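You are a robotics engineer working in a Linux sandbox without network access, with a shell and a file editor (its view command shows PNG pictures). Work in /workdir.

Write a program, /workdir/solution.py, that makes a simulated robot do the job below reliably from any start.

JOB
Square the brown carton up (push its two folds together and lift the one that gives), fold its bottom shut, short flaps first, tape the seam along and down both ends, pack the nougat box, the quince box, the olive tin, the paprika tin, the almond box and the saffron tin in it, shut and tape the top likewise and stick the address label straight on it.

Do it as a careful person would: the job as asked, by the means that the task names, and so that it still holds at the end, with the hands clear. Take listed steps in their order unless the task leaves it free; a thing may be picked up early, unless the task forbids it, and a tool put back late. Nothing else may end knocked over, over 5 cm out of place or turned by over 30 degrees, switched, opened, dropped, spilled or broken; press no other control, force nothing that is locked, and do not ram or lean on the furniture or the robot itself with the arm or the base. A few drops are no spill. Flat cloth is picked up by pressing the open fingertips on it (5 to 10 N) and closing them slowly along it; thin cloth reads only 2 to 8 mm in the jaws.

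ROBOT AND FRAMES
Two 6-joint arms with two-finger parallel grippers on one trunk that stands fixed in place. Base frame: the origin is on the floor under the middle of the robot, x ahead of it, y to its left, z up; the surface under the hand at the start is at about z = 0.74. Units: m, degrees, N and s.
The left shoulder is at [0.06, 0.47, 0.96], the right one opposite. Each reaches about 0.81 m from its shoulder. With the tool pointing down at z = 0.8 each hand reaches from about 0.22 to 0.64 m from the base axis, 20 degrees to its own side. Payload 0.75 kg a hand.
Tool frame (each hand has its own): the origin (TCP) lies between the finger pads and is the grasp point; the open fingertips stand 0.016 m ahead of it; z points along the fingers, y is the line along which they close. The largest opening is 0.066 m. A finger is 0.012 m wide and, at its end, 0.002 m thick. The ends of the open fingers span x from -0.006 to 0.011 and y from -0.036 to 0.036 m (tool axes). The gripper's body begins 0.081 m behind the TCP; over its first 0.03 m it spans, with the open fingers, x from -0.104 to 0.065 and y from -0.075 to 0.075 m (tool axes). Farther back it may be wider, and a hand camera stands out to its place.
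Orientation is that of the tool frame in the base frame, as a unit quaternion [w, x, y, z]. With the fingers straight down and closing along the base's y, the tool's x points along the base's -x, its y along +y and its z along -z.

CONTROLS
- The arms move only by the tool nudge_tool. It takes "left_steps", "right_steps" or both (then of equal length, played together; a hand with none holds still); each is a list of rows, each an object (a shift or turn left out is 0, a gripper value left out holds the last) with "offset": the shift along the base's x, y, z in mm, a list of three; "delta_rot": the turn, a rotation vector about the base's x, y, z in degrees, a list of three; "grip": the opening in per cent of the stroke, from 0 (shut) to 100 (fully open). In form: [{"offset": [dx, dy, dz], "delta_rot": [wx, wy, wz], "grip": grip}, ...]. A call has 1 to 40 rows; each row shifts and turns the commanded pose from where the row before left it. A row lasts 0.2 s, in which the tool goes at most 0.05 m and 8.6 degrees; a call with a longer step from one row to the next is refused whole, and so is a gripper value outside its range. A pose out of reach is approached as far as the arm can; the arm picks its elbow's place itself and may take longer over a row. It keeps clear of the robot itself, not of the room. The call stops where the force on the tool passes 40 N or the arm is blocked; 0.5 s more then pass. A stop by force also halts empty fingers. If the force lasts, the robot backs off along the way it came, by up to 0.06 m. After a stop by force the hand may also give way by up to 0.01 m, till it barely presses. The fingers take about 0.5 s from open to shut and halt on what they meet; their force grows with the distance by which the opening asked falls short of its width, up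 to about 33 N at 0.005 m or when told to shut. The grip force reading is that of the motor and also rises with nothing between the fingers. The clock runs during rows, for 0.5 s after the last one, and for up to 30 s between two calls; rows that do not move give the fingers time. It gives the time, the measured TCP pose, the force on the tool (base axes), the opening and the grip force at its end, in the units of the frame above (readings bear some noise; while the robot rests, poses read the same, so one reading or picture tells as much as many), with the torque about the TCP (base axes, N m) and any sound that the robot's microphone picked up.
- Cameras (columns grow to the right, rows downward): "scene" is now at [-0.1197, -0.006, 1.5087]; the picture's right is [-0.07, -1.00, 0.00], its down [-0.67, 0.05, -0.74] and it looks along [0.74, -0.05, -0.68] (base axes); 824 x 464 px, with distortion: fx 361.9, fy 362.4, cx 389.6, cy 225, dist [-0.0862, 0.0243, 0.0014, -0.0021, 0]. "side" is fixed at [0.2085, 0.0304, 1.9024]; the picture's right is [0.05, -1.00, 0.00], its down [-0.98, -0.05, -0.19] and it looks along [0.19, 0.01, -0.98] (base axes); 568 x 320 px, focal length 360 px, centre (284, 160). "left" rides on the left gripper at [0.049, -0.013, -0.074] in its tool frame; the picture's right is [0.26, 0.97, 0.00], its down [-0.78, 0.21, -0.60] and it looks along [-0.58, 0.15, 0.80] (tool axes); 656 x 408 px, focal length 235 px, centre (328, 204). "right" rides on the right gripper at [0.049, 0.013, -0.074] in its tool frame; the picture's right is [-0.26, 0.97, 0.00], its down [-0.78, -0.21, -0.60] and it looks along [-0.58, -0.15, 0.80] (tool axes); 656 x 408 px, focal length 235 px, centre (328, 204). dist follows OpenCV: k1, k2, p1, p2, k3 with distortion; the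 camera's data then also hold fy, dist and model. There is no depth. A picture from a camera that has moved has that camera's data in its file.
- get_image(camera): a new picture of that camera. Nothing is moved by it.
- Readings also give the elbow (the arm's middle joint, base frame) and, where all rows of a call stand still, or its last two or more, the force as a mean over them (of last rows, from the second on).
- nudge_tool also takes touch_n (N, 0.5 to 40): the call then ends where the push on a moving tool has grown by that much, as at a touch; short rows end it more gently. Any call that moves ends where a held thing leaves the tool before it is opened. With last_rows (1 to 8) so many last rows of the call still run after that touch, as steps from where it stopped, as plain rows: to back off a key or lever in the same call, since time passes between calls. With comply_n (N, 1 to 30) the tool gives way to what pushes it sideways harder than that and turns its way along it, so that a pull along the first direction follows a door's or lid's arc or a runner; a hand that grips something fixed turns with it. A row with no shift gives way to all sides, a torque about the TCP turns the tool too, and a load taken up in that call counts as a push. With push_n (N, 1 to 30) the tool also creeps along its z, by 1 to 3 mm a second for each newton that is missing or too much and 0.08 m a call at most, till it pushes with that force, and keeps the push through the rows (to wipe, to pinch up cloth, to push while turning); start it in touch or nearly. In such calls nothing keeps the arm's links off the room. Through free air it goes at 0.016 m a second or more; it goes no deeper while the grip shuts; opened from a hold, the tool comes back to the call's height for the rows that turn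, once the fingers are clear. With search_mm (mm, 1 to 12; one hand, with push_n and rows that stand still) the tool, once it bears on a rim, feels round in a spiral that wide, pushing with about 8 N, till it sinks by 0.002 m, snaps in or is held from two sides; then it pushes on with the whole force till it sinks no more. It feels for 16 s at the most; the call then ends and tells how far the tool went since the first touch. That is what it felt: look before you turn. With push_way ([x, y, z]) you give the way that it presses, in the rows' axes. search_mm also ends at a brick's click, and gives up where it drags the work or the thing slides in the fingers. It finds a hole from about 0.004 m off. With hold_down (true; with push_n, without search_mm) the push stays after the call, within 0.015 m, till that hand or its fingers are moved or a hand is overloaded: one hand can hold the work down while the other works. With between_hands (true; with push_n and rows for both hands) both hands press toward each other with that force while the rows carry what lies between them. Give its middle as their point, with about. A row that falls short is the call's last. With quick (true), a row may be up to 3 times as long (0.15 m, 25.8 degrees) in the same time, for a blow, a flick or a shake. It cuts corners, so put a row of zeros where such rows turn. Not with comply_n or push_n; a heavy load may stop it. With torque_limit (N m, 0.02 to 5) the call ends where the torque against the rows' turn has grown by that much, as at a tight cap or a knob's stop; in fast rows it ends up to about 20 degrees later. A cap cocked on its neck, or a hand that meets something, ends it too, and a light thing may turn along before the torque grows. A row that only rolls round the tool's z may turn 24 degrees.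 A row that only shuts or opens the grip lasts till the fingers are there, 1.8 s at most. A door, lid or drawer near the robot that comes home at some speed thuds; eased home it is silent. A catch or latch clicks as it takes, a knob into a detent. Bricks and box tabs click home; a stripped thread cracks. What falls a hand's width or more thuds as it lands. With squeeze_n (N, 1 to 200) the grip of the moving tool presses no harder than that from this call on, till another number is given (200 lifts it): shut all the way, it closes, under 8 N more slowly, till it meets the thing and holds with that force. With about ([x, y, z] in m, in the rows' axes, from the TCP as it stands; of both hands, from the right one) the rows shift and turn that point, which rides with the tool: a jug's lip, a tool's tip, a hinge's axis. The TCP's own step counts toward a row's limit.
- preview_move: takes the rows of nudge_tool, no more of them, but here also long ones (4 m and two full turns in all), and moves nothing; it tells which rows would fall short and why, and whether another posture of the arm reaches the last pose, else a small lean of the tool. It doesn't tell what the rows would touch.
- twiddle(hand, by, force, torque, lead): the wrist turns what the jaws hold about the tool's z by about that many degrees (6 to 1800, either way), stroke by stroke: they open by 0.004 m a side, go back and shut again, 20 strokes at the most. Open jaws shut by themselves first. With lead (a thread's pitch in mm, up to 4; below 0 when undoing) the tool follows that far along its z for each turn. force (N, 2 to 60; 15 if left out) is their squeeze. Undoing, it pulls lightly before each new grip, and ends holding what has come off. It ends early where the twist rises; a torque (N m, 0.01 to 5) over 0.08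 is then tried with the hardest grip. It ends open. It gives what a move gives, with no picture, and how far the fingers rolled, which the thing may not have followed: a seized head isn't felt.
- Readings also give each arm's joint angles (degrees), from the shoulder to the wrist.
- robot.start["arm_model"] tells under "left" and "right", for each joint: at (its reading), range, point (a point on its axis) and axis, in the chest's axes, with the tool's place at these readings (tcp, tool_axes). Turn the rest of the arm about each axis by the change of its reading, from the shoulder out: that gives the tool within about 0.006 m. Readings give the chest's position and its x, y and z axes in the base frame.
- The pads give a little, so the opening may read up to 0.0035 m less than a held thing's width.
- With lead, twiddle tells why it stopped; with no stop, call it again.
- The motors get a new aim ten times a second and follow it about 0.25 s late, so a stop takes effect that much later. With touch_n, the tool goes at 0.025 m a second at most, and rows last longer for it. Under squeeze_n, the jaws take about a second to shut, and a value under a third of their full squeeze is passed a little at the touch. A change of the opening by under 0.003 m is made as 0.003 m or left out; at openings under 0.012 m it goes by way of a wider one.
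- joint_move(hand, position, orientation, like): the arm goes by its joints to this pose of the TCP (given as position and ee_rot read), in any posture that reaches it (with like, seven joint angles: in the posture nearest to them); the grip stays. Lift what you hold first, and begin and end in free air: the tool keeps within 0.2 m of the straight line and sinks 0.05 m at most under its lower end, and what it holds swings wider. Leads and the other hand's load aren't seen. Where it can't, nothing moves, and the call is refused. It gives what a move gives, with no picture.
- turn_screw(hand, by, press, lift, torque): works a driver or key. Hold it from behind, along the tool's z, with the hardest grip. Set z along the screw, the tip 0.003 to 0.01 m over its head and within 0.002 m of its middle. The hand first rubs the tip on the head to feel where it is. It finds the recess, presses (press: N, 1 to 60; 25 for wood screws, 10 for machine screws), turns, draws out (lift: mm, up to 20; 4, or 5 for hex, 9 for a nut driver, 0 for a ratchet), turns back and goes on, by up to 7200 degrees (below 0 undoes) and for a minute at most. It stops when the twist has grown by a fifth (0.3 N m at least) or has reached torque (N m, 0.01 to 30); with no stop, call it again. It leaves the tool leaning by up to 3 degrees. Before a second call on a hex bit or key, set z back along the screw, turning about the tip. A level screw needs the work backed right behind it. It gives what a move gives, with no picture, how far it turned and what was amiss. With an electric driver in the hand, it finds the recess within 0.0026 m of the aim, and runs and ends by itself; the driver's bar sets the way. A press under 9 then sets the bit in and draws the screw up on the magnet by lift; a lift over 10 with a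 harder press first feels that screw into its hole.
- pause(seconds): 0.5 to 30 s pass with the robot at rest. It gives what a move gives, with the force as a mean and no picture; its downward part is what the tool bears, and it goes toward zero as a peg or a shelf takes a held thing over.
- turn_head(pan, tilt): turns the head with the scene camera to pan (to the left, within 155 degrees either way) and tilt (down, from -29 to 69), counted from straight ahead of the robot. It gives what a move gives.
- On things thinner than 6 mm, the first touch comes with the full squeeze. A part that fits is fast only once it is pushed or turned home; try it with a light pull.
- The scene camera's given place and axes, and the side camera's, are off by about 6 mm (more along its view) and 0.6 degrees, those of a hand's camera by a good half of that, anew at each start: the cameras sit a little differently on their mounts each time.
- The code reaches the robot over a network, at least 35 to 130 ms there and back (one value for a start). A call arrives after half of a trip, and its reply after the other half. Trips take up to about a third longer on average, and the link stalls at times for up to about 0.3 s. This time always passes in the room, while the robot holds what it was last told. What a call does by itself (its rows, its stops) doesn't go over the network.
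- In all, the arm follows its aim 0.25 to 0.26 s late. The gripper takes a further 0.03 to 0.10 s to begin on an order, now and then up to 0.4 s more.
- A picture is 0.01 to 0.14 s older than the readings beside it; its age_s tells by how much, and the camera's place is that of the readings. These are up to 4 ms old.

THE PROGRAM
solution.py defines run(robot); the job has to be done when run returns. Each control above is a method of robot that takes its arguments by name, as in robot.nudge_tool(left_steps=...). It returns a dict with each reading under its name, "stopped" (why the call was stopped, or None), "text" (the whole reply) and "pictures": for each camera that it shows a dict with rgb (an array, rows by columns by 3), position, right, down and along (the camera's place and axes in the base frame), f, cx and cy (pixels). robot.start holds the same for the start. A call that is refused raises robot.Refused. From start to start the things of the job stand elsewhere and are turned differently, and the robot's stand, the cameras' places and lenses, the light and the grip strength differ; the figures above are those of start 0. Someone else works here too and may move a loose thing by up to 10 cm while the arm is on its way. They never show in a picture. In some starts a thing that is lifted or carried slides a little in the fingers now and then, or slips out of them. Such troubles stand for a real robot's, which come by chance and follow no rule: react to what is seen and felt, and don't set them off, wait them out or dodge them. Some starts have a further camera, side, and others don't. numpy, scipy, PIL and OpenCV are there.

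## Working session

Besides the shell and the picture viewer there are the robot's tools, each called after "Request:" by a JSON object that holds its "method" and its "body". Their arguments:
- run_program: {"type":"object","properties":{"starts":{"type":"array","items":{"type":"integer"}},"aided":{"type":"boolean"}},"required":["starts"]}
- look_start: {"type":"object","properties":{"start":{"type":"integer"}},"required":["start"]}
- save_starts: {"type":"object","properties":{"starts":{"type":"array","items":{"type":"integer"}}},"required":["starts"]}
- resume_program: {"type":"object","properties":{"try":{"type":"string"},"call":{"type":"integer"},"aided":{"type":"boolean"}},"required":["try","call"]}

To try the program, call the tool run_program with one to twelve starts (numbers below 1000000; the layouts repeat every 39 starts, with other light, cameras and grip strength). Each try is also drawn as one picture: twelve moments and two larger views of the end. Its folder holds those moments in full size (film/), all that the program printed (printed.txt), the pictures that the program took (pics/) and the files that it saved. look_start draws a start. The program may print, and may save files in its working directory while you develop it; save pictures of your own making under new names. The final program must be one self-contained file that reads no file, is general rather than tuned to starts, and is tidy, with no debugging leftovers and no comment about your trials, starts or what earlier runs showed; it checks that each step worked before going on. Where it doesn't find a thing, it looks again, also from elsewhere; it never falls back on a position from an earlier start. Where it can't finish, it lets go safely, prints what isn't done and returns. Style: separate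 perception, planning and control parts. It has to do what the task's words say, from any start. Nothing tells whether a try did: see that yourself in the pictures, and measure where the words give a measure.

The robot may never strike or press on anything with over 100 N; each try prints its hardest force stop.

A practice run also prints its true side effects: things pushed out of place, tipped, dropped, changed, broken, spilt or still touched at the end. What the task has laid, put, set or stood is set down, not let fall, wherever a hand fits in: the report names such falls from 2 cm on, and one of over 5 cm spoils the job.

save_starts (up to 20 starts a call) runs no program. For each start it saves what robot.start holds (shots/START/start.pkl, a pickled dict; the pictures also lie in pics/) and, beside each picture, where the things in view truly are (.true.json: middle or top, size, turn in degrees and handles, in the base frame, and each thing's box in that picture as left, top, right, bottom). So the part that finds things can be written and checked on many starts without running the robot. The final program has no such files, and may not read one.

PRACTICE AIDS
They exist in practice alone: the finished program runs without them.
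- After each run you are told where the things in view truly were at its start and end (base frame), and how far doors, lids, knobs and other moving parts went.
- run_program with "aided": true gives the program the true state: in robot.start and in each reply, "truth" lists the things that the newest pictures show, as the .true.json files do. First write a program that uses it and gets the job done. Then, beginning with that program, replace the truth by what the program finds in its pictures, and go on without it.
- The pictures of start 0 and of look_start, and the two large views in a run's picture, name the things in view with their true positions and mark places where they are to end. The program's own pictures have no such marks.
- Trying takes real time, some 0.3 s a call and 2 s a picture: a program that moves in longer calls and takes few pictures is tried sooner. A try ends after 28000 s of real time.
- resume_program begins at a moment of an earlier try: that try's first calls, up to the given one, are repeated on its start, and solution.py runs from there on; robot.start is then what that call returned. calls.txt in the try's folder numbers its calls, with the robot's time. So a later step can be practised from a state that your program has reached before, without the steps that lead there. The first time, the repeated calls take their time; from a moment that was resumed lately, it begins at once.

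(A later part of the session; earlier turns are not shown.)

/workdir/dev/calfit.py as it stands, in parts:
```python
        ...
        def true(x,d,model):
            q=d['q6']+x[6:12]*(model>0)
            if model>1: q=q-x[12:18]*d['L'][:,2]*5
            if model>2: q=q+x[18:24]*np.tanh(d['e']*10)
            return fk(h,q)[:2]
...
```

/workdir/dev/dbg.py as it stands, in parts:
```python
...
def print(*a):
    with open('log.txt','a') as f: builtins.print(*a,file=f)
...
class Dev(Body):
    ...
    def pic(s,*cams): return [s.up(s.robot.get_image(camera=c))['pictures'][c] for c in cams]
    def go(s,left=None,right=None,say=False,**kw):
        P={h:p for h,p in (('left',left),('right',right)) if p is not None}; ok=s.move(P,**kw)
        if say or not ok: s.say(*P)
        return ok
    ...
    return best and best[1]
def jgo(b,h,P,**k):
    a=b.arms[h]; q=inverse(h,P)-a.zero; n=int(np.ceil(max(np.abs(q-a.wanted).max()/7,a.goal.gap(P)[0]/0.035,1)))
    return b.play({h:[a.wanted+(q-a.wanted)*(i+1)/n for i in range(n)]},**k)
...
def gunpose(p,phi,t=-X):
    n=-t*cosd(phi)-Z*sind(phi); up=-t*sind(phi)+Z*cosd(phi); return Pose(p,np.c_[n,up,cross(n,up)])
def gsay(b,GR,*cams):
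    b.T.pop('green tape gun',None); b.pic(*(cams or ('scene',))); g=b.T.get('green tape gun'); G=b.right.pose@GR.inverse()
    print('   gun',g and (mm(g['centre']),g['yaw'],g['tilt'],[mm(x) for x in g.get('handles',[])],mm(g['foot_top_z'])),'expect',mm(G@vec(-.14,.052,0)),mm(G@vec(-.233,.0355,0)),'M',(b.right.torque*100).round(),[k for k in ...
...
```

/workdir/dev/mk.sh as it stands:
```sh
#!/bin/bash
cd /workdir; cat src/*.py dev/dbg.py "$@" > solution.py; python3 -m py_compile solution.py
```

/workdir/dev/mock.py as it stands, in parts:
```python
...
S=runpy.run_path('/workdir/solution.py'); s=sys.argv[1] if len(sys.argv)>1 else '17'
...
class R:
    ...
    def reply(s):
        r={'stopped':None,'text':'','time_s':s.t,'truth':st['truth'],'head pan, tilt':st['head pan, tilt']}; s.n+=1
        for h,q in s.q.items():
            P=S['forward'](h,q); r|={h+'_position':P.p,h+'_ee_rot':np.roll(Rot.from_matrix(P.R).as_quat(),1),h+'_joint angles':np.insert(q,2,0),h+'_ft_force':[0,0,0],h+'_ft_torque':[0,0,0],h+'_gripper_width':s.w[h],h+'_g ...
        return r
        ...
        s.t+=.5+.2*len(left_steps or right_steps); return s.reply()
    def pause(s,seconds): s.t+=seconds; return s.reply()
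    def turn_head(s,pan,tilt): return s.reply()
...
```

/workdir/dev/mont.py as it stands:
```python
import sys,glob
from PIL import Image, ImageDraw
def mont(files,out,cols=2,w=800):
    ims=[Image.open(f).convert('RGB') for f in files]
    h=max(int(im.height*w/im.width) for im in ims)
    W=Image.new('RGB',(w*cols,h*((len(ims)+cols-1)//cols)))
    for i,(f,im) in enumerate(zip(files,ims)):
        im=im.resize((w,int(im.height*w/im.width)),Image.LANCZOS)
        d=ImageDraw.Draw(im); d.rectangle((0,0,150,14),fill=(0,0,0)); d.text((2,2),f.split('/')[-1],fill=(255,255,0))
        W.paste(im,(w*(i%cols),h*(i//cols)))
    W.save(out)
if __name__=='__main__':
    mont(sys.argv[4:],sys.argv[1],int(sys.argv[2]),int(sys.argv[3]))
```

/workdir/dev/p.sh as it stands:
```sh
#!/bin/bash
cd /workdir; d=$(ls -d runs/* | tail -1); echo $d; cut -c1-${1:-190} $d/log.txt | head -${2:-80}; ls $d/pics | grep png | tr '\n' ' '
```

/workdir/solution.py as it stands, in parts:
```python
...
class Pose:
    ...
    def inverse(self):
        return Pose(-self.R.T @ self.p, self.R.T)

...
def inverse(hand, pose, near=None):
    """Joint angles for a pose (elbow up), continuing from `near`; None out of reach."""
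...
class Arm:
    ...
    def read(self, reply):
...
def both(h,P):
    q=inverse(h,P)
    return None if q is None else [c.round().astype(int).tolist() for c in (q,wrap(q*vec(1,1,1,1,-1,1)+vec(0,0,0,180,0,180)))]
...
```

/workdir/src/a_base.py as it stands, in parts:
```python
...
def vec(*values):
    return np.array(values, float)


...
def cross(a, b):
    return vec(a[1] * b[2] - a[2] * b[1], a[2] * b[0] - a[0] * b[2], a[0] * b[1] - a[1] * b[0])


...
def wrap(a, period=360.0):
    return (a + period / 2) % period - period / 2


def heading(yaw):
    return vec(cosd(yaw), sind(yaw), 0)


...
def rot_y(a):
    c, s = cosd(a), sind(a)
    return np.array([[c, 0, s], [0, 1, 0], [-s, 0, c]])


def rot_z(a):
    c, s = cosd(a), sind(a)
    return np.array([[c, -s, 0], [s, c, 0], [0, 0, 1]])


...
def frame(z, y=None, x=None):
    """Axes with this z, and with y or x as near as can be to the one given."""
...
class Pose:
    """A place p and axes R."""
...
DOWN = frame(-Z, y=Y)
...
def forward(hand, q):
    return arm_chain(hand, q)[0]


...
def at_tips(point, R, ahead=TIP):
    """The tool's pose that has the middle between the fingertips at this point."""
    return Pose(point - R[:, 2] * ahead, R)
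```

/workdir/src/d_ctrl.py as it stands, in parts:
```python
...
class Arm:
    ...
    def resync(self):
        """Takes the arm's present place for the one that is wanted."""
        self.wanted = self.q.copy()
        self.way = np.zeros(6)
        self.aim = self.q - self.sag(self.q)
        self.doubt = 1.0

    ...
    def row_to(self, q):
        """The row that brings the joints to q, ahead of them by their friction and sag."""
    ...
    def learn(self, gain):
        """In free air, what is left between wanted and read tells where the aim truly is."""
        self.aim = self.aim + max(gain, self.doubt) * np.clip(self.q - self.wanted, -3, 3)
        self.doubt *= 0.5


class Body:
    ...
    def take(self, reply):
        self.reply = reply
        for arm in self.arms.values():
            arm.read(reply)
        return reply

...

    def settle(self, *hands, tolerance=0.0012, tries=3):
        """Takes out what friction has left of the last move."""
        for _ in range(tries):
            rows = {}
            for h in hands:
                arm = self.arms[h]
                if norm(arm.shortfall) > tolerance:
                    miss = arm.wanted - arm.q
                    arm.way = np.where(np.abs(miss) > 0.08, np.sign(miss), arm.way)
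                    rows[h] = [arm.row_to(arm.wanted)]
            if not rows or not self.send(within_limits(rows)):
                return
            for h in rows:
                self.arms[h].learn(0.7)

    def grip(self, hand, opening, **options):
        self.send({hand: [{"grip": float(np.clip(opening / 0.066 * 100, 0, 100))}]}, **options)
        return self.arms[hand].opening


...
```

View /workdir/start0/pics/000_scene.png

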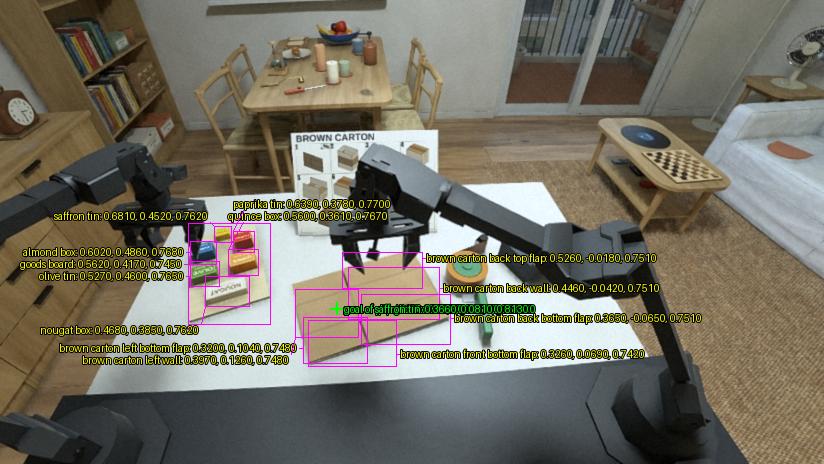

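```bash
cd /workdir; cat runs/019_start17/calls.txt | cut -c1-150 | head -30; ls runs/021_start17 runs/021_start17/pics runs/026_start17/pics; cat runs/021_start17/log.txt | cut -c1-200 | head -40; python3 - <<'E'
import json
for t in json.load(open('shots/17/pics/000_scene.true.json'))['things']: print(t)
E
```

```text
1 2.6 s nudge_tool
2 5.2 s nudge_tool
3 6.2 s nudge_tool
4 7.0 s nudge_tool
5 8.8 s nudge_tool
6 9.9 s nudge_tool
7 11.9 s nudge_tool
8 12.0 s get_image
9 12.1 s get_image
10 15.9 s nudge_tool
11 17.0 s nudge_tool
12 17.1 s get_image
13 17.9 s nudge_tool
14 18.6 s nudge_tool
15 19.4 s nudge_tool
16 20.2 s nudge_tool
17 21.0 s nudge_tool
18 21.8 s nudge_tool
19 21.9 s get_image
20 22.0 s get_image
runs/021_start17:
calls.txt
film
film.png
kp.pkl
log.txt
pics
printed.txt
solution.py

runs/021_start17/pics:
017_side.json
017_side.png
018_side.json
018_side.png
028_side.json
028_side.png
029_right.json
029_right.png
034_side.json
034_side.png
035_right.json
035_right.png
037_side.json
037_side.png
039_side.json
039_side.png
042_side.json
042_side.png
044_side.json
044_side.png
046_side.json
046_side.png
048_side.json
048_side.png
050_side.json
050_side.png
053_side.json
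053_side.png
054_scene.json
054_scene.png
055_left.json
055_left.png
056_right.json
056_right.png

runs/026_start17/pics:
029_scene.json
029_scene.png
038_scene.json
038_scene.png
047_scene.json
047_scene.png
051_scene.json
051_scene.png
062_scene.json
062_scene.png
066_scene.json
066_scene.png
077_scene.json
077_scene.png
081_scene.json
081_scene.png
092_scene.json
092_scene.png
096_scene.json
096_scene.png
107_scene.json
107_scene.png
111_scene.json
111_scene.png
   C ([392, 134, 742], -94.0, 0) bw:178 lw:2 rw:2
-0.9563047559630355 0.9396926207859084
t26 l:[399, 259, 758] sh[1, -2, 0] F[-4, 2, 7] w65.5 r:[374, -130, 764] sh[-1, -1, -1] F[1, 0, -2] w66.0  
t27 l:[403, 246, 759] sh[-3, 0, 0] F[-3, 2, 1] w66.0 r:[375, -121, 762] sh[0, 0, 1] F[-2, -2, 1] w66.0  
   C ([392, 134, 742], -94.0, 0) bw:178 lw:2 rw:2
t28 l:[404, 244, 759] sh[-4, -2, 0] F[-4, 3, 2] w66.0 r:[374, -119, 762] sh[-1, 3, 1] F[-3, -3, 1] w66.0  
t29 l:[404, 243, 758] sh[-5, -7, 0] F[-4, 5, 3] w66.0 r:[374, -119, 761] sh[-3, 8, 3] F[-2, -6, 2] w66.0  
t30 l:[405, 243, 759] sh[-6, -12, 0] F[-4, 10, 4] w66.0 r:[375, -118, 761] sh[-6, 13, 5] F[-2, -10, 1] w66.0  
   C ([393, 133, 742], -94.0, 0) bw:178 lw:2 rw:2
t31 l:[405, 243, 758] sh[-6, -14, 1] F[-6, 11, 10] w66.0 r:[375, -118, 765] sh[-8, 15, 6] F[0, -9, -3] w66.0  
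   C ([393, 133, 743], -94.0, 0) bw:178 lw:2 rw:2
t32 l:[405, 243, 758] sh[-6, -16, 0] F[-7, 15, 10] w66.0 r:[374, -118, 769] sh[-8, 17, 7] F[0, -10, -3] w66.0  
   C ([393, 133, 744], -94.0, 1) bw:178 lw:2 rw:2
t33 l:[405, 243, 758] sh[-7, -18, 1] F[-8, 15, 12] w66.0 r:[374, -118, 774] sh[-10, 19, 7] F[1, -11, -3] w66.0  
   C ([393, 133, 745], -94.0, 2) bw:178 lw:2 rw:2
t35 l:[405, 243, 758] sh[-7, -20, 1] F[-9, 16, 12] w65.8 r:[374, -117, 778] sh[-12, 20, 7] F[-1, -11, -3] w66.0  
   C ([393, 133, 747], -94.0, 3) bw:178 lw:2 rw:2
t36 l:[405, 243, 758] sh[-7, -22, 1] F[-10, 18, 16] w65.5 r:[373, -117, 783] sh[-13, 22, 7] F[-1, -13, -3] w65.8  
   C ([393, 133, 748], -94.0, 3) bw:178 lw:2 rw:2
t37 l:[405, 243, 758] sh[-8, -24, 1] F[-10, 19, 14] w65.5 r:[373, -117, 786] sh[-15, 24, 9] F[1, -14, -1] w66.0  
   C ([393, 133, 747], -94.0, 3) bw:175 lw:4 rw:4
t38 l:[406, 243, 758] sh[-8, -26, 1] F[-13, 22, 16] w64.5 r:[371, -114, 792] sh[-15, 23, 8] F[1, -14, -1] w65.8  
   C ([394, 132, 742], -95.0, 0) bw:165 lw:14 rw:14
t39 l:[406, 243, 758] sh[-8, -28, 1] F[-13, 23, 18] w64.2 r:[370, -112, 799] sh[-16, 24, 6] F[0, -13, 1] w65.8  
   C ([394, 131, 742], -95.0, 0) bw:162 lw:17 rw:17
{'name': 'brown carton', 'centre': [0.406, 0.068, 0.742], 'size': [0.21, 0.096, 0.004], 'yaw': -90.0, 'tilt': 0, 'foot_top_z': [0.74, 0.743]}
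{'name': 'nougat box', 'centre': [0.415, 0.449, 0.762], 'size': [0.1, 0.042, 0.024], 'yaw': 79.0, 'tilt': 0, 'foot_top_z': [0.75, 0.774], 'box': [156, 175, 201, 195]}
{'name': 'brown carton inside', 'top': [0.363, 0.068, 0.813], 'size': [0.198, 0.128], 'yaw': -90.0}
{'name': 'quince box', 'centre': [0.484, 0.383, 0.767], 'size': [0.066, 0.046, 0.034], 'yaw': 79.0, 'tilt': 0, 'foot_top_z': [0.75, 0.784], 'box': [188, 148, 222, 170]}
{'name': 'olive tin', 'centre': [0.503, 0.485, 0.765], 'size': [0.066, 0.044, 0.03], 'yaw': 79.0, 'tilt': 0, 'foot_top_z': [0.75, 0.78], 'box': [153, 150, 185, 170]}
{'name': 'paprika tin', 'centre': [0.56, 0.358, 0.77], 'size': [0.05, 0.036, 0.04], 'yaw': 79.0, 'tilt': 0, 'foot_top_z': [0.75, 0.79], 'box': [203, 126, 228, 146]}
{'name': 'almond box', 'centre': [0.582, 0.469, 0.768], 'size': [0.06, 0.04, 0.036], 'yaw': 79.0, 'tilt': 0, 'foot_top_z': [0.75, 0.786], 'box': [162, 126, 193, 147]}
{'name': 'saffron tin', 'centre': [0.634, 0.401, 0.762], 'size': [0.042, 0.034, 0.024], 'yaw': 79.0, 'tilt': 0, 'foot_top_z': [0.75, 0.774], 'box': [194, 114, 214, 128]}
{'name': 'address label', 'centre': [0.437, -0.415, 0.815], 'size': [0.06, 0.09, 0.0], 'yaw': -90.0, 'tilt': 0, 'foot_top_z': [0.814, 0.816], 'box': [482, 110, 513, 138]}
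{'name': 'brown carton back bottom flap', 'centre': [0.322, -0.072, 0.751], 'handles': [[0.294, -0.106, 0.751]], 'moves': 'turns', 'axis': [0.0, -1.0, 0.0], 'pivot': [0.357, -0.072, 0.751], 'now': 0.0, 'shut_open': [90.0, 0.0], 'box': [339, 172, 421, 206]}
{'name': 'brown carton front bottom flap', 'centre': [0.322, 0.068, 0.742], 'handles': [[0.294, 0.102, 0.742]], 'moves': 'turns', 'axis': [0.0, 1.0, 0.0], 'pivot': [0.357, 0.068, 0.742], 'now': 0.0, 'shut_open': [90.0, 0.0], 'box': [287, 184, 367, 216]}
{'name': 'brown carton left bottom flap', 'centre': [0.326, 0.103, 0.748], 'handles': [[0.298, 0.081, 0.749]], 'moves': 'turns', 'axis': [0.0, -1.0, 0.03], 'pivot': [0.361, 0.103, 0.748], 'now': 0.0, 'shut_open': [90.0, 0.0], 'box': [286, 181, 340, 214]}
{'name': 'brown carton back wall', 'centre': [0.405, -0.072, 0.751], 'moves': 'turns', 'axis': [-1.0, 0.0, 0.0], 'pivot': [0.405, -0.177, 0.749], 'now': 178.0, 'shut_open': [90.0, 0.0], 'box': [334, 144, 416, 183]}
{'name': 'brown carton left wall', 'centre': [0.406, 0.103, 0.748], 'moves': 'turns', 'axis': [-1.0, 0.0, 0.0], 'pivot': [0.406, 0.033, 0.749], 'now': 2.0, 'shut_open': [90.0, 0.0], 'box': [284, 155, 338, 191]}
{'name': 'goods board', 'centre': [0.513, 0.43, 0.745], 'size': [0.2, 0.3, 0.01], 'yaw': 79.0, 'tilt': 0, 'foot_top_z': [0.74, 0.75], 'box': [141, 116, 240, 207]}
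{'name': 'brown carton back top flap', 'centre': [0.489, -0.072, 0.751], 'handles': [[0.517, -0.072, 0.751]], 'moves': 'turns', 'axis': [0.0, 1.0, 0.0], 'pivot': [0.454, -0.072, 0.751], 'now': 0.0, 'shut_open': [90.0, 0.0], 'box': [333, 126, 408, 153]}
```

```bash
cd /workdir; cat > tmp/e.py <<'E'
def run(robot):
    b=Dev(robot); b.pic('scene'); g={'centre':[0.424,-0.265,0.769],'yaw':0.}
    C=vec(.392,.134,.74); u=heading(-94); v=cross(Z,u)
    x,z,beta=-.038,-.004,42
    G=Pose(vec(*g['centre'][:2],0.769),rot_z(g['yaw']))@Pose(vec(.14,-.052,0),np.eye(3)); GR=Pose(vec(x-.14,.0355,z),rot_y(-beta)@DOWN); P=G@GR; back=-P.R[:,2]
    RL=frame(vec(0,-.5,-.87),y=X)
    if RL[1,0]<0: RL=RL@rot_z(180)
    L=at_tips(C-0.04*u+Z*0.010,RL)
    b.go(L+Z*0.06,P+back*0.06,grip={'right':0.036}); b.go(L+Z*.01,P+back*0.03); b.go(right=P); b.settle('right'); print(b.grip('right',0))
    b.go(left=L-Z*0.006,free=False,say=True)
    b.go(right=P+Z*0.14,step=0.02,free=False); gsay(b,GR)
    p=vec(.47,-.01,.7645)
    b.go(right=gunpose(p+Z*.1-Y*.1,45)@GR,free=False); b.go(right=gunpose(p+Z*.03,45)@GR,free=False,say=True); gsay(b,GR,'scene','right')
    print(b.T['green tape gun'])
    for dz in (.02,.01,0,-.005,-.01):
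        b.go(right=gunpose(p+Z*dz,45)@GR,free=False,say=True); print((b.right.torque*100).round())
    gsay(b,GR,'scene','right')
    for i in range(1,6):
        b.go(right=gunpose(p-Z*.01-X*.03*i,45)@GR,free=False,step=.008,say=True); print((b.right.torque*100).round())
    gsay(b,GR,'scene','right','left')
    print([t for k,t in b.T.items() if 'tape' in k])
    print(b.reply['text'][:600])
E
dev/mk.sh tmp/e.py; python3 dev/mock.py; cut -c1-200 /tmp/mock/log.txt | head -5
```

```text
0.0
t8 l:[399, 180, 759] sh[-4, 2, -1] F[0, 0, 0] w66.0  
   gun ([424, -265, 769], 0.0, 0, [], [0, 0]) expect [426, -264, 915] [333, -280, 914] M [0. 0. 0.] []
t15 r:[367, 0, 951] sh[3, -6, -6] F[0, 0, 0] w0.0  
   gun ([424, -265, 769], 0.0, 0, [], [0, 0]) expect [406, -3, 937] [327, -7, 989] M [0. 0. 0.] []Traceback (most recent call last):
  File "/workdir/dev/mock.py", line 34, in <module>
    os.makedirs('/tmp/mock',exist_ok=True); os.chdir('/tmp/mock'); open('log.txt','w').close(); r=R(); S['run'](r); print('mock ok',r.n,'calls',round(r.t),'s', [l.strip()[:150] for l in open('log.txt') if l.startswith(('none','!!'))])
                                                                                                       ~~~~~~~~^^^
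  File "/workdir/solution.py", line 426, in run
    b.go(right=gunpose(p-Z*.01-X*.03*i,45)@GR,free=False,step=.008,say=True); print((b.right.torque*100).round())
    ~~~~^^^^^^^^^^^^^^^^^^^^^^^^^^^^^^^^^^^^^^^^^^^^^^^^^^^^^^^^^^^^^^^^^^^^
  File "/workdir/solution.py", line 364, in go
    P={h:p for h,p in (('left',left),('right',right)) if p is not None}; ok=s.move(P,**kw)
                                                                            ~~~~~~^^^^^^^^
  File "/workdir/solution.py", line 305, in move
    return self.play({h: self.arms[h].joints_along(dense[h]) for h in paths}, grip, free, rest, **options)
                         ~~~~~~~~~~~~~~~~~~~~~~~~~^^^^^^^^^^
  File "/workdir/solution.py", line 247, in joints_along
    raise Failure(f"the {self.hand} arm does not reach {pose.p.round(3)}")
<run_path>.Failure: the right arm does not reach [ 0.4 -0.   0.9]
```

```bash
cd /workdir; cat > tmp/f.py <<'E'
exec(open('solution.py').read().split('def run(')[0]); print=builtins.print
def path(C,az,ztop):
    t=heading(az); A=C-t*.108+Z*ztop; B=C+t*.108+Z*ztop; r=.012
    W=[(A-t*r-Z*.04,75),(A-t*r,70),(A+Z*r,65),((A+B)/2+Z*r,50),(B+Z*r,35),(B+t*r,30),(B+t*r-Z*.045,25),(B+t*r-Z*.045,60)]
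    return [gunpose(p,f,t) for p,f in W]
for beta in (0,25,42):
  GR=Pose(vec(-.178,.0355,-.004),rot_y(-beta)@DOWN)
  for C in (vec(.42,.0,0),vec(.42,.1,0),vec(.42,-.06,0)):
    for az in (150,180,210,240,270):
      o=[]
      for zt in (.84,.91):
        q=None; Q=[]
        for G in path(C,az,zt):
            q=inverse('right',G@GR,q); Q.append(q)
            if q is None: break
        o.append('far' if q is None else '%4d j3 %d..%d j4 %d..%d j5 %d..%d'%(min(map(joint_margin,Q)),*[f(np.array(Q)[:,k]) for k in (3,4,5) for f in (min,max)]))
      print(beta,C[:2]*100,az,o)
E
python3 tmp/f.py
```

```text
0 [42.  0.] 150 [' -37 j3 144..212 j4 41..56 j5 -84..10', ' -43 j3 135..218 j4 30..48 j5 -90..19']
0 [42.  0.] 180 ['  14 j3 102..160 j4 58..73 j5 -59..47', '  16 j3 97..158 j4 47..61 j5 -54..57']
0 [42.  0.] 210 ['far', 'far']
0 [42.  0.] 240 ['far', 'far']
0 [42.  0.] 270 ['far', 'far']
0 [42. 10.] 150 [' -49 j3 152..224 j4 30..42 j5 -98..7', ' -58 j3 141..233 j4 20..37 j5 -108..16']
0 [42. 10.] 180 ['   1 j3 94..163 j4 47..60 j5 -56..67', 'far']
0 [42. 10.] 210 ['far', 'far']
0 [42. 10.] 240 ['far', 'far']
0 [42. 10.] 270 ['far', 'far']
0 [42. -6.] 150 [' -33 j3 138..208 j4 47..63 j5 -78..12', ' -38 j3 129..213 j4 34..54 j5 -84..22']
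0 [42. -6.] 180 ['  18 j3 102..156 j4 65..82 j5 -61..42', '  20 j3 97..154 j4 52..67 j5 -54..52']
0 [42. -6.] 210 ['far', 'far']
0 [42. -6.] 240 ['far', 'far']
0 [42. -6.] 270 ['far', 'far']
25 [42.  0.] 150 ['  24 j3 71..114 j4 -57..14 j5 36..86', '  32 j3 16..96 j4 -55..15 j5 46..135']
25 [42.  0.] 180 [' -28 j3 70..203 j4 23..57 j5 -76..74', ' -23 j3 -56..93 j4 -44..51 j5 37..198']
25 [42.  0.] 210 ['far', 'far']
25 [42.  0.] 240 ['far', 'far']
25 [42.  0.] 270 ['far', 'far']
25 [42. 10.] 150 [' -64 j3 -88..51 j4 6..54 j5 109..239', ' -46 j3 -83..19 j4 16..54 j5 141..221']
25 [42. 10.] 180 [' -35 j3 52..210 j4 13..49 j5 -84..103', 'far']
25 [42. 10.] 210 ['far', 'far']
25 [42. 10.] 240 ['far', 'far']
25 [42. 10.] 270 ['far', 'far']
25 [42. -6.] 150 ['  32 j3 57..116 j4 -60..20 j5 31..98', '  41 j3 48..87 j4 -57..20 j5 54..101']
25 [42. -6.] 180 [' -25 j3 74..200 j4 29..64 j5 -72..65', '  33 j3 20..117 j4 -48..54 j5 22..105']
25 [42. -6.] 210 ['far', 'far']
25 [42. -6.] 240 ['far', 'far']
25 [42. -6.] 270 ['far', 'far']
42 [42.  0.] 150 [' -50 j3 -81..11 j4 22..68 j5 145..225', ' -38 j3 -78..7 j4 34..70 j5 150..213']
42 [42.  0.] 180 ['  28 j3 -2..111 j4 -52..49 j5 33..133', ' -72 j3 -113..34 j4 15..59 j5 109..247']
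42 [42.  0.] 210 ['far', 'far']
42 [42.  0.] 240 ['far', 'far']
42 [42.  0.] 270 ['far', 'far']
42 [42. 10.] 150 ['far', 'far']
42 [42. 10.] 180 ['far', 'far']
42 [42. 10.] 210 ['far', 'far']
42 [42. 10.] 240 ['far', 'far']
42 [42. 10.] 270 ['far', 'far']
42 [42. -6.] 150 [' -59 j3 -85..26 j4 20..68 j5 127..234', ' -49 j3 -82..17 j4 31..69 j5 137..224']
42 [42. -6.] 180 ['  36 j3 28..66 j4 -57..48 j5 62..114', '  29 j3 -2..88 j4 -49..57 j5 42..145']
42 [42. -6.] 210 ['far', 'far']
42 [42. -6.] 240 ['far', 'far']
42 [42. -6.] 270 ['far', 'far']
```

```bash
cd /workdir; sed -i 's/p=vec(.47,-.01,.7645)/p=vec(.48,-.07,.7645)/; s/gunpose(p+Z\*.1-Y\*.1,45)/gunpose(p+Z*.1-Y*.05,45)/' tmp/e.py; cat > tmp/f.py <<'E'
exec(open('solution.py').read().split('def run(')[0]); print=builtins.print
GR=Pose(vec(-.178,.0355,-.004),rot_y(-42)@DOWN)
print(both('right',Pose(vec(.564,-.317,.769),np.eye(3))@GR))
for az in (180,190,200):
 for x in (.48,.42,.36,.3): print(az,x,both('right',gunpose(vec(x,-.05,.7645),45,heading(az))@GR))
E
python3 tmp/f.py
```

```text
[[44, 26, 138, -119, 32, 159], [44, 26, 138, 61, -32, -21]]
180 0.48 [[51, 18, 119, 161, 19, -39], [51, 18, 119, -19, -19, 141]]
180 0.42 [[59, 13, 126, -176, 21, -56], [59, 13, 126, 4, -21, 124]]
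180 0.36 [[69, 10, 132, -155, 25, -71], [69, 10, 132, 25, -25, 109]]
180 0.3 [[81, 8, 135, -136, 30, -82], [81, 8, 135, 44, -30, 98]]
190 0.48 [[44, 17, 120, 127, 26, -15], [44, 17, 120, -53, -26, 165]]
190 0.42 [[52, 12, 129, 146, 25, -29], [52, 12, 129, -34, -25, 151]]
190 0.36 [[61, 7, 136, 167, 25, -45], [61, 7, 136, -13, -25, 135]]
190 0.3 [[73, 4, 141, -168, 27, -61], [73, 4, 141, 12, -27, 119]]
200 0.48 [[37, 18, 118, 105, 36, -4], [37, 18, 118, -75, -36, 176]]
200 0.42 [[44, 12, 128, 118, 34, -14], [44, 12, 128, -62, -34, 166]]
200 0.36 [[53, 7, 137, 134, 31, -24], [53, 7, 137, -46, -31, 156]]
200 0.3 [[64, 2, 143, 155, 29, -38], [64, 2, 143, -25, -29, 142]]
```

```bash
cd /workdir; python3 - <<'E'
s=open('dev/dbg.py').read()
s=s.replace("def jgo(b,h,P,**k):\n    a=b.arms[h]; q=inverse(h,P)-a.zero;","def flipq(q): return wrap(q*vec(1,1,1,1,-1,1)+vec(0,0,0,180,0,180))\ndef jgo(b,h,P,flip=False,**k):\n    a=b.arms[h]; q=inverse(h,P); q=(flipq(q) if flip else q)-a.zero;")
open('dev/dbg.py','w').write(s)
s=open('tmp/e.py').read()
s=s.replace("b.go(L+Z*0.06,P+back*0.06,grip={'right':0.036});","b.go(L+Z*0.06); jgo(b,'right',P+back*0.06+Z*.2,True); b.go(right=P+back*0.06,grip={'right':0.036});")
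s=s.replace("b.go(right=gunpose(p+Z*.1-Y*.05,45)@GR,free=False);","jgo(b,'right',gunpose(p+Z*.1,45)@GR,True,free=False);").replace('-.07,.7645','-.05,.7645')
open('tmp/e.py','w').write(s)
E
dev/mk.sh tmp/e.py; python3 dev/mock.py | tail -1
```

```text
Traceback (most recent call last):
  File "/workdir/dev/mock.py", line 34, in <module>
    os.makedirs('/tmp/mock',exist_ok=True); os.chdir('/tmp/mock'); open('log.txt','w').close(); r=R(); S['run'](r); print('mock ok',r.n,'calls',round(r.t),'s', [l.strip()[:150] for l in open('log.txt') if l.startswith(('none','!!'))])
                                                                                                       ~~~~~~~~^^^
  File "/workdir/solution.py", line 421, in run
    jgo(b,'right',gunpose(p+Z*.1,45)@GR,True,free=False); b.go(right=gunpose(p+Z*.03,45)@GR,free=False,say=True); gsay(b,GR,'scene','right')
                                                          ~~~~^^^^^^^^^^^^^^^^^^^^^^^^^^^^^^^^^^^^^^^^^^^^^^^^^^
  File "/workdir/solution.py", line 364, in go
    P={h:p for h,p in (('left',left),('right',right)) if p is not None}; ok=s.move(P,**kw)
                                                                            ~~~~~~^^^^^^^^
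  File "/workdir/solution.py", line 305, in move
    return self.play({h: self.arms[h].joints_along(dense[h]) for h in paths}, grip, free, rest, **options)
                         ~~~~~~~~~~~~~~~~~~~~~~~~~^^^^^^^^^^
  File "/workdir/solution.py", line 247, in joints_along
    raise Failure(f"the {self.hand} arm does not reach {pose.p.round(3)}")
<run_path>.Failure: the right arm does not reach [ 0.4 -0.   1. ]
```

```bash
cd /workdir; python3 - <<'E'
s=open('src/d_ctrl.py').read()
s=s.replace('''    def settle(self,''','''    def swing(self, hand, q):
        """Goes by the joints to the true joint angles q, through free air."""
        arm = self.arms[hand]
        arm.row_to(q - arm.zero)
        pose = forward(hand, arm.aim)
        x, y, z, w = Rotation.from_matrix(pose.R).as_quat()
        reply = self.take(self.robot.joint_move(hand=hand, position=pose.p.tolist(), orientation=[w, x, y, z],
                                                like=np.insert(arm.aim, 2, 0).tolist()))
        if reply["stopped"] or np.abs(arm.q - arm.wanted).max() > 8:
            arm.resync()
            return False
        arm.learn(0.35)
        return True

    def settle(self,''')
open('src/d_ctrl.py','w').write(s)
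s=open('dev/mock.py').read()
s=s.replace("    def pause(","""    def joint_move(s,hand,position,orientation,like):
        s.q[hand]=np.delete(like,2); s.P[hand]=S['forward'](hand,s.q[hand]); s.t+=3; return s.reply()
    def pause(""")
open('dev/mock.py','w').write(s)
E
cat >> tmp/f.py <<'E'
for z in (0,.03,.06,.1): print(z,both('right',gunpose(vec(.48,-.05,.7645+z),45)@GR),both('right',gunpose(vec(.48,-.05,.7645+z),45,heading(195))@GR))
E
python3 tmp/f.py | tail -4
```

```text
0 [[51, 18, 119, 161, 19, -39], [51, 18, 119, -19, -19, 141]] [[41, 18, 119, 115, 31, -8], [41, 18, 119, -65, -31, 172]]
0.03 [[51, 14, 117, 155, 14, -32], [51, 14, 117, -25, -14, 148]] [[41, 13, 118, 106, 29, 2], [41, 13, 118, -74, -29, -178]]
0.06 [[51, 10, 115, 140, 9, -17], [51, 10, 115, -40, -9, 163]] [[41, 10, 116, 96, 28, 13], [41, 10, 116, -84, -28, -167]]
0.1 [[51, 6, 112, 88, 6, 35], [51, 6, 112, -92, -6, -145]] [[41, 6, 113, 82, 28, 29], [41, 6, 113, -98, -28, -151]]
```

```bash
cd /workdir; cat > tmp/e.py <<'E'
def run(robot):
    b=Dev(robot); b.pic('scene'); g={'centre':[0.424,-0.265,0.769],'yaw':0.}
    C=vec(.392,.134,.74); u=heading(-94); v=cross(Z,u)
    x,z,beta=-.038,-.004,42
    G=Pose(vec(*g['centre'][:2],0.769),rot_z(g['yaw']))@Pose(vec(.14,-.052,0),np.eye(3)); GR=Pose(vec(x-.14,.0355,z),rot_y(-beta)@DOWN); P=G@GR; back=-P.R[:,2]
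    RL=frame(vec(0,-.5,-.87),y=X)
    if RL[1,0]<0: RL=RL@rot_z(180)
    L=at_tips(C-0.04*u+Z*0.010,RL)
    b.go(L+Z*0.06); print(b.swing('right',flipq(inverse('right',P+back*0.06+Z*.06)))); b.go(right=P+back*0.06,grip={'right':0.036},say=True); b.go(L+Z*.01,P+back*0.03); b.go(right=P); b.settle('right'); print(b.grip('right',0))
    b.go(left=L-Z*0.006,free=False,say=True)
    b.go(right=P+Z*0.14,step=0.02,free=False); gsay(b,GR)
    p=vec(.48,-.03,.7645); t=heading(195)
    print(b.swing('right',inverse('right',gunpose(p+Z*.1,45,t)@GR))); b.go(right=gunpose(p+Z*.03,45,t)@GR,free=False,say=True); gsay(b,GR,'scene','right')
    print(b.T['green tape gun'])
    for dz in (.02,.01,0,-.005,-.01):
        b.go(right=gunpose(p+Z*dz,45,t)@GR,free=False,say=True); print((b.right.torque*100).round())
    gsay(b,GR,'scene','right')
    for i in range(1,6):
        b.go(right=gunpose(p-Z*.01+t*.03*i,45,t)@GR,free=False,step=.008,say=True); print((b.right.torque*100).round())
    gsay(b,GR,'scene','right','left')
    print([t for k,t in b.T.items() if 'tape' in k])
    print(b.reply['text'][-300:])
E
dev/mk.sh tmp/e.py; python3 dev/mock.py | tail -1
```

```text
mock ok 23 calls 29 s []
```

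Request:
{"method": "resume_program", "body": {"try": "019_start17", "call": 10, "aided": true}}

```text
start 17: the program crashed; ended at 28 s after 14 calls; force stops 0; side effects: pc gun is still touched; parcel left is still touched; picture: runs/027_start17/film.png
truly, at the start (base frame, m): brown carton middle [0.406, 0.068, 0.742], turned -90.0 degrees; nougat box middle [0.415, 0.449, 0.762], turned 79.0 degrees; brown carton inside top [0.363, 0.068, 0.813], turned -90.0 degrees; quince box middle [0.484, 0.383, 0.767], turned 79.0 degrees; olive tin middle [0.503, 0.485, 0.765], turned 79.0 degrees; paprika tin middle [0.56, 0.358, 0.77], turned 79.0 degrees; almond box middle [0.582, 0.469, 0.768], turned 79.0 degrees; saffron tin middle [0.634, 0.401, 0.762], turned 79.0 degrees; address label middle [0.437, -0.415, 0.815], turned -90.0 degrees; brown carton back bottom flap middle [0.322, -0.072, 0.751], turned to 0.0 degrees (shut 90.0, open 0.0); brown carton front bottom flap middle [0.322, 0.068, 0.742], turned to 0.0 degrees (shut 90.0, open 0.0); brown carton left bottom flap middle [0.326, 0.103, 0.748], turned to 0.0 degrees (shut 90.0, open 0.0); brown carton back wall middle [0.405, -0.072, 0.751], turned to 178.0 degrees (shut 90.0, open 0.0); brown carton left wall middle [0.406, 0.103, 0.748], turned to 2.0 degrees (shut 90.0, open 0.0); goods board middle [0.513, 0.43, 0.745], turned 79.0 degrees; brown carton back top flap middle [0.489, -0.072, 0.751], turned to 0.0 degrees (shut 90.0, open 0.0)
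truly, at the end (base frame, m): brown carton middle [0.397, 0.129, 0.742], turned -93.0 degrees; nougat box middle [0.415, 0.449, 0.762], turned 79.0 degrees; brown carton inside top [0.355, 0.131, 0.813], turned -93.0 degrees; quince box middle [0.484, 0.383, 0.767], turned 79.0 degrees; olive tin middle [0.503, 0.485, 0.765], turned 79.0 degrees; paprika tin middle [0.56, 0.358, 0.77], turned 79.0 degrees; almond box middle [0.582, 0.469, 0.768], turned 79.0 degrees; saffron tin middle [0.634, 0.401, 0.762], turned 79.0 degrees; address label middle [0.437, -0.415, 0.815], turned -90.0 degrees; brown carton left wall middle [0.399, 0.164, 0.748], turned to 2.0 degrees (shut 90.0, open 0.0); green tape gun middle [0.427, -0.267, 0.904], turned 1.0 degrees; brown carton left bottom flap middle [0.319, 0.169, 0.748], turned to 0.0 degrees (shut 90.0, open 0.0); brown carton left top flap middle [0.479, 0.159, 0.748], turned to 0.0 degrees (shut 90.0, open 0.0); brown carton front bottom flap middle [0.313, 0.134, 0.742], turned to 0.0 degrees (shut 90.0, open 0.0); brown carton front top flap middle [0.481, 0.124, 0.742], turned to 0.0 degrees (shut 90.0, open 0.0); brown carton back wall middle [0.389, -0.011, 0.751], turned to 178.0 degrees (shut 90.0, open 0.0)
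truly, parts that move: brown carton back bottom flap turns from 90 (shut) to 0 (open) degrees: 0 at the start, 0 to 0 on the way, 0 at the end; brown carton front bottom flap turns from 90 (shut) to 0 (open) degrees: 0 at the start, 0 to 0 on the way, 0 at the end; brown carton left bottom flap turns from 90 (shut) to 0 (open) degrees: 0 at the start, 0 to 0 on the way, 0 at the end; brown carton back wall turns from 90 (shut) to 0 (open) degrees: 178 at the start, 178 to 178 on the way, 178 at the end; brown carton left wall turns from 90 (shut) to 0 (open) degrees: 2 at the start, 2 to 2 on the way, 2 at the end; brown carton back top flap turns from 90 (shut) to 0 (open) degrees: 0 at the start, 0 to 0 on the way, 0 at the end; brown carton right wall turns from 90 (shut) to 0 (open) degrees: 2 at the start, 2 to 2 on the way, 2 at the end; brown carton left top flap turns from 90 (shut) to 0 (open) degrees: 0 at the start, 0 to 0 on the way, 0 at the end
Traceback (most recent call last):
  File "solution.py", line 435, in run
    print(b.swing('right',inverse('right',gunpose(p+Z*.1,45,t)@GR))); b.go(right=gunpose(p+Z*.03,45,t)@GR,free=False,say=True); gsay(b,GR,'scene','right')
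          ~~~~~~~^^^^^^^^^^^^^^^^^^^^^^^^^^^^^^^^^^^^^^^^^^^^^^^^^^
  File "solution.py", line 324, in swing
    reply = self.take(self.robot.joint_move(hand=hand, position=pose.p.tolist(), orientation=[w, x, y, z],
                      ~~~~~~~~~~~~~~~~~~~~~^^^^^^^^^^^^^^^^^^^^^^^^^^^^^^^^^^^^^^^^^^^^^^^^^^^^^^^^^^^^^^^
Refused: it found no way there; nothing moved
```

```bash
cd /workdir; dev/p.sh 330
```

```text
runs/027_start17
True
t20 r:[345, -281, 812] sh[1, 0, -2] F[1, 0, 1] w35.9  
0.0218
t26 l:[398, 177, 768] sh[-3, 5, -10] F[-6, 7, 20] w66.0  
   gun ([427, -267, 904], 1.0, 2, [[334, -286, 902]], [870, 938]) expect [421, -266, 902] [328, -282, 904] M [-6. 28.  1.] []
015_scene.png 029_scene.png 
```

```bash
cd /workdir; python3 - <<'E'
s=open('tmp/e.py').read()
s=s.replace("print(b.swing('right',flipq(inverse('right',P+back*0.06+Z*.06))));","jgo(b,'right',P+back*0.06+Z*.1,True); print(b.right.q,b.right.wanted);")
s=s.replace("print(b.swing('right',inverse('right',gunpose(p+Z*.1,45,t)@GR)));","jgo(b,'right',gunpose(p+Z*.1,45,t)@GR,free=False); print(b.right.q,b.right.wanted);")
open('tmp/e.py','w').write(s)
E
dev/mk.sh tmp/e.py; python3 dev/mock.py | tail -1; head -3 /tmp/mock/log.txt
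```

```text
mock ok 23 calls 33 s []
[ 52.7  -4.4 140.3 111.2 -37.1 -74.2] [ 52.5  -6.4 140.3 112.8 -36.2 -77.1]
t10 r:[346, -282, 805] sh[0, 1, 5] F[0, 0, 0] w36.0  
0.0
```

Request:
{"method": "resume_program", "body": {"try": "019_start17", "call": 10, "aided": true}}

```text
start 17: the program ran to its end; ended at 46 s after 32 calls; force stops 0; side effects: pc gun is still touched; parcel left is still touched; picture: runs/028_start17/film.png
truly, at the start (base frame, m): brown carton middle [0.406, 0.068, 0.742], turned -90.0 degrees; nougat box middle [0.415, 0.449, 0.762], turned 79.0 degrees; brown carton inside top [0.363, 0.068, 0.813], turned -90.0 degrees; quince box middle [0.484, 0.383, 0.767], turned 79.0 degrees; olive tin middle [0.503, 0.485, 0.765], turned 79.0 degrees; paprika tin middle [0.56, 0.358, 0.77], turned 79.0 degrees; almond box middle [0.582, 0.469, 0.768], turned 79.0 degrees; saffron tin middle [0.634, 0.401, 0.762], turned 79.0 degrees; address label middle [0.437, -0.415, 0.815], turned -90.0 degrees; brown carton back bottom flap middle [0.322, -0.072, 0.751], turned to 0.0 degrees (shut 90.0, open 0.0); brown carton front bottom flap middle [0.322, 0.068, 0.742], turned to 0.0 degrees (shut 90.0, open 0.0); brown carton left bottom flap middle [0.326, 0.103, 0.748], turned to 0.0 degrees (shut 90.0, open 0.0); brown carton back wall middle [0.405, -0.072, 0.751], turned to 178.0 degrees (shut 90.0, open 0.0); brown carton left wall middle [0.406, 0.103, 0.748], turned to 2.0 degrees (shut 90.0, open 0.0); goods board middle [0.513, 0.43, 0.745], turned 79.0 degrees; brown carton back top flap middle [0.489, -0.072, 0.751], turned to 0.0 degrees (shut 90.0, open 0.0)
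truly, at the end (base frame, m): brown carton middle [0.401, 0.126, 0.742], turned -94.0 degrees; nougat box middle [0.415, 0.449, 0.762], turned 79.0 degrees; brown carton inside top [0.358, 0.129, 0.813], turned -94.0 degrees; quince box middle [0.484, 0.383, 0.767], turned 79.0 degrees; olive tin middle [0.503, 0.485, 0.765], turned 79.0 degrees; paprika tin middle [0.56, 0.358, 0.77], turned 79.0 degrees; almond box middle [0.582, 0.469, 0.768], turned 79.0 degrees; saffron tin middle [0.634, 0.401, 0.762], turned 79.0 degrees; address label middle [0.437, -0.415, 0.815], turned -90.0 degrees; brown carton left wall middle [0.403, 0.161, 0.748], turned to 2.0 degrees (shut 90.0, open 0.0); green tape gun middle [0.306, -0.177, 0.852], turned -5.0 degrees; brown carton left bottom flap middle [0.323, 0.166, 0.748], turned to 0.0 degrees (shut 90.0, open 0.0); brown carton left top flap middle [0.483, 0.156, 0.748], turned to 0.0 degrees (shut 90.0, open 0.0); brown carton front bottom flap middle [0.317, 0.131, 0.742], turned to 0.0 degrees (shut 90.0, open 0.0); brown carton front top flap middle [0.484, 0.121, 0.742], turned to 0.0 degrees (shut 90.0, open 0.0); brown carton back wall middle [0.392, -0.014, 0.751], turned to 178.0 degrees (shut 90.0, open 0.0)
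truly, parts that move: brown carton back bottom flap turns from 90 (shut) to 0 (open) degrees: 0 at the start, 0 to 0 on the way, 0 at the end; brown carton front bottom flap turns from 90 (shut) to 0 (open) degrees: 0 at the start, 0 to 0 on the way, 0 at the end; brown carton left bottom flap turns from 90 (shut) to 0 (open) degrees: 0 at the start, 0 to 0 on the way, 0 at the end; brown carton back wall turns from 90 (shut) to 0 (open) degrees: 178 at the start, 178 to 178 on the way, 178 at the end; brown carton left wall turns from 90 (shut) to 0 (open) degrees: 2 at the start, 2 to 2 on the way, 2 at the end; brown carton back top flap turns from 90 (shut) to 0 (open) degrees: 0 at the start, 0 to 0 on the way, 0 at the end; brown carton right wall turns from 90 (shut) to 0 (open) degrees: 2 at the start, 2 to 2 on the way, 2 at the end; brown carton left top flap turns from 90 (shut) to 0 (open) degrees: 0 at the start, 0 to 0 on the way, 0 at the end
```

```bash
cd /workdir; dev/p.sh 330
```

```text
runs/028_start17
[ 52.7  -5.6 140.1 112.6 -35.7 -76.8] [ 52.5  -6.4 140.3 112.8 -36.2 -77.1]
t21 r:[343, -282, 810] sh[3, 1, -1] F[1, 0, 1] w35.9  
0.0218
t27 l:[396, 176, 768] sh[-2, 6, -10] F[-6, 7, 19] w66.0  
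   gun ([424, -265, 897], 1.0, 1, [[331, -284, 897]], [867, 928]) expect [421, -263, 901] [328, -281, 903] M [-6. 27.  1.] []
[ 45.    4.8 121.6  92.9  -0.9 -18.8] [ 44.4   8.2 109.6  78.7  25.1  31.6]
t34 r:[408, -140, 884] sh[-26, 88, 61] F[0, 0, -2] w21.8  
   gun ([452, -135, 887], -6.0, 53, [[358, -136, 896]], [785, 989]) expect [449, -137, 889] [355, -138, 901] M [-3. 29. -1.] []
{'name': 'green tape gun', 'centre': [0.452, -0.135, 0.887], 'size': [0.307, 0.125, 0.058], 'yaw': -6.0, 'tilt': 53, 'foot_top_z': [0.785, 0.989], 'handles': [[0.358, -0.136, 0.896]]}
t35 r:[408, -139, 875] sh[-27, 87, 60] F[0, 1, -3] w21.8  
[-10.  32.   2.]
t36 r:[408, -140, 865] sh[-27, 88, 61] F[0, 0, -2] w21.8  
[-10.  37.  -2.]
t37 r:[408, -140, 854] sh[-26, 88, 61] F[1, -1, -2] w21.8  
[-10.  33.   0.]
t37 r:[408, -141, 850] sh[-26, 89, 61] F[0, -1, -3] w21.8  
[-12.  32.  -3.]
t38 r:[408, -141, 844] sh[-26, 88, 61] F[0, 0, -2] w21.8  
[-5. 35.  0.]
   gun ([452, -136, 847], -6.0, 53, [[358, -137, 857]], [745, 950]) expect [449, -137, 849] [355, -139, 862] M [-5. 35.  0.] []
t40 r:[377, -149, 846] sh[-24, 89, 59] F[2, 2, -6] w21.8  
[-9. 40.  0.]
t41 r:[348, -157, 847] sh[-25, 89, 59] F[2, 2, -7] w21.8  
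[-7. 33.  4.]
t42 r:[319, -164, 847] sh[-24, 88, 59] F[2, 3, -6] w21.8  
[-6. 41.  3.]
t44 r:[290, -172, 848] sh[-24, 88, 57] F[1, 3, -7] w21.8  
[-7. 38. -1.]
t45 r:[260, -179, 848] sh[-24, 88, 57] F[1, 2, -7] w21.8  
[-2. 37.  0.]
   gun ([306, -177, 852], -5.0, 53, [[211, -178, 861]], [751, 953]) expect [302, -175, 853] [208, -178, 865] M [-2. 37.  0.] []
[{'name': 'green tape gun', 'centre': [0.306, -0.177, 0.852], 'size': [0.307, 0.125, 0.058], 'yaw': -5.0, 'tilt': 53, 'foot_top_z': [0.751, 0.953], 'handles': [[0.211, -0.178, 0.861]]}]
t angles: [66.1, 7.0, 0.0, 152.5, 28.1, -34.5, 62.6]
right_elbow: [0.0989, -0.382, 1.25]
right joints allow a turn about the tool's z of: [70.0, -220.0]
chest position: [-0.0002, 0.0001, 0.96]
chest axes: [[1.0, 0.0, 0.0002], [0.0, 1.0, 0.0001], [-0.0002, -0.0001, 1.0]]
head pan, tilt: [-10.6, 64.1]
015_scene.png 029_scene.png 033_scene.png 034_right.png 040_scene.png 041_right.png 048_scene.png 049_right.png 050_left.png 
```

```bash
cd /workdir; d=runs/028_start17/pics; python3 dev/mont.py tmp/a.png 2 700 $d/040_scene.png $d/041_right.png $d/048_scene.png $d/049_right.png
```

```text
(no output)
```

View /workdir/tmp/a.png

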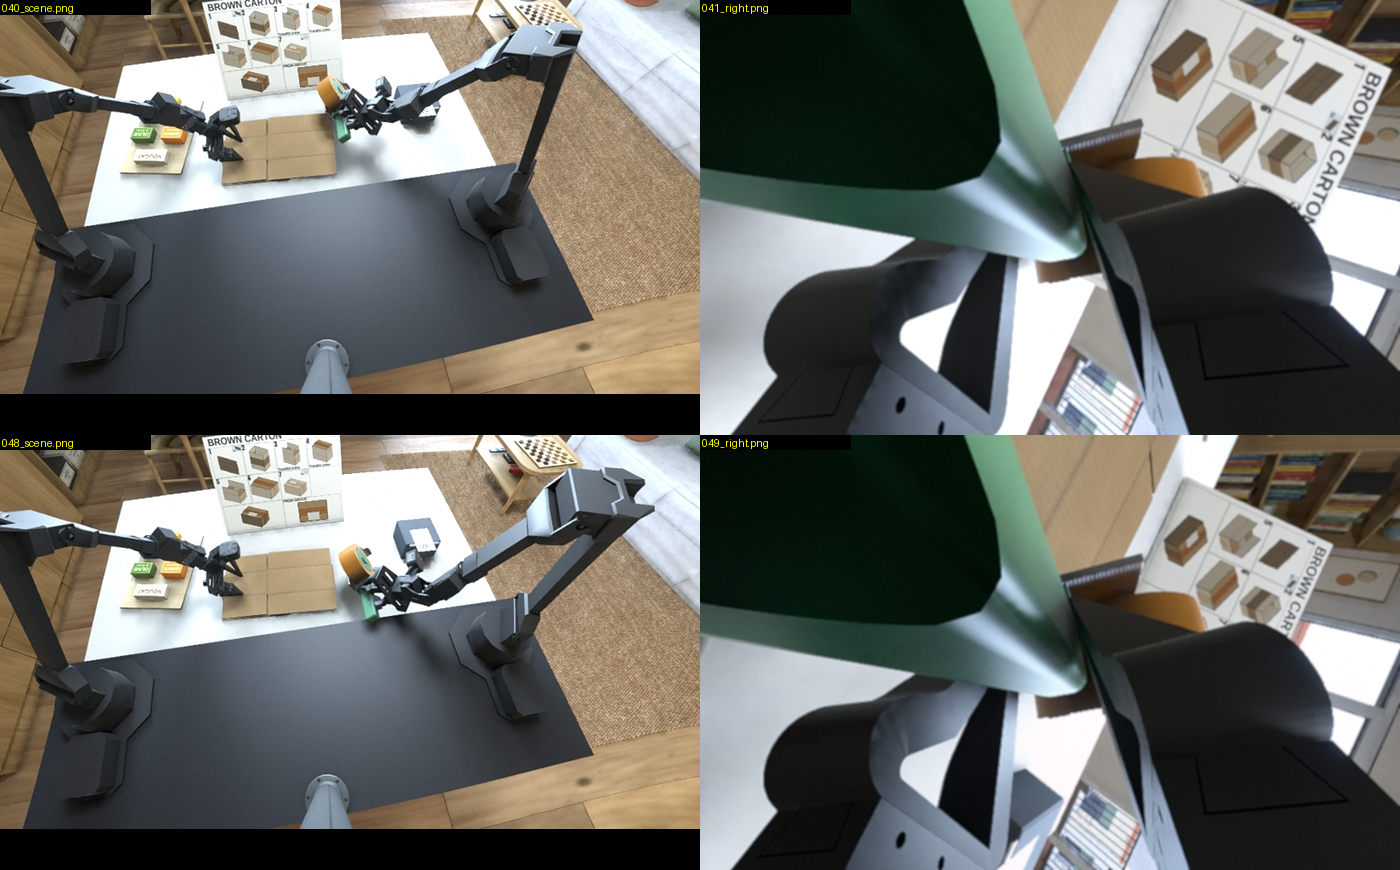

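```bash
cd /workdir; sed -n 11,30p runs/028_start17/calls.txt | tr '\n' ';'; cat runs/028_start17/printed.txt | head
```

```text
11 16.0 s get_image;12 17.2 s nudge_tool;13 20.0 s nudge_tool;14 21.4 s nudge_tool;15 22.4 s nudge_tool;16 23.2 s nudge_tool;17 23.9 s nudge_tool;18 24.7 s nudge_tool;19 25.5 s nudge_tool;20 26.5 s nudge_tool;21 27.3 s nudge_tool;22 29.3 s nudge_tool;23 29.4 s get_image;24 32.0 s nudge_tool;25 34.5 s nudge_tool;26 34.5 s get_image;27 34.6 s get_image;28 35.4 s nudge_tool;29 36.2 s nudge_tool;30 37.0 s nudge_tool;
```

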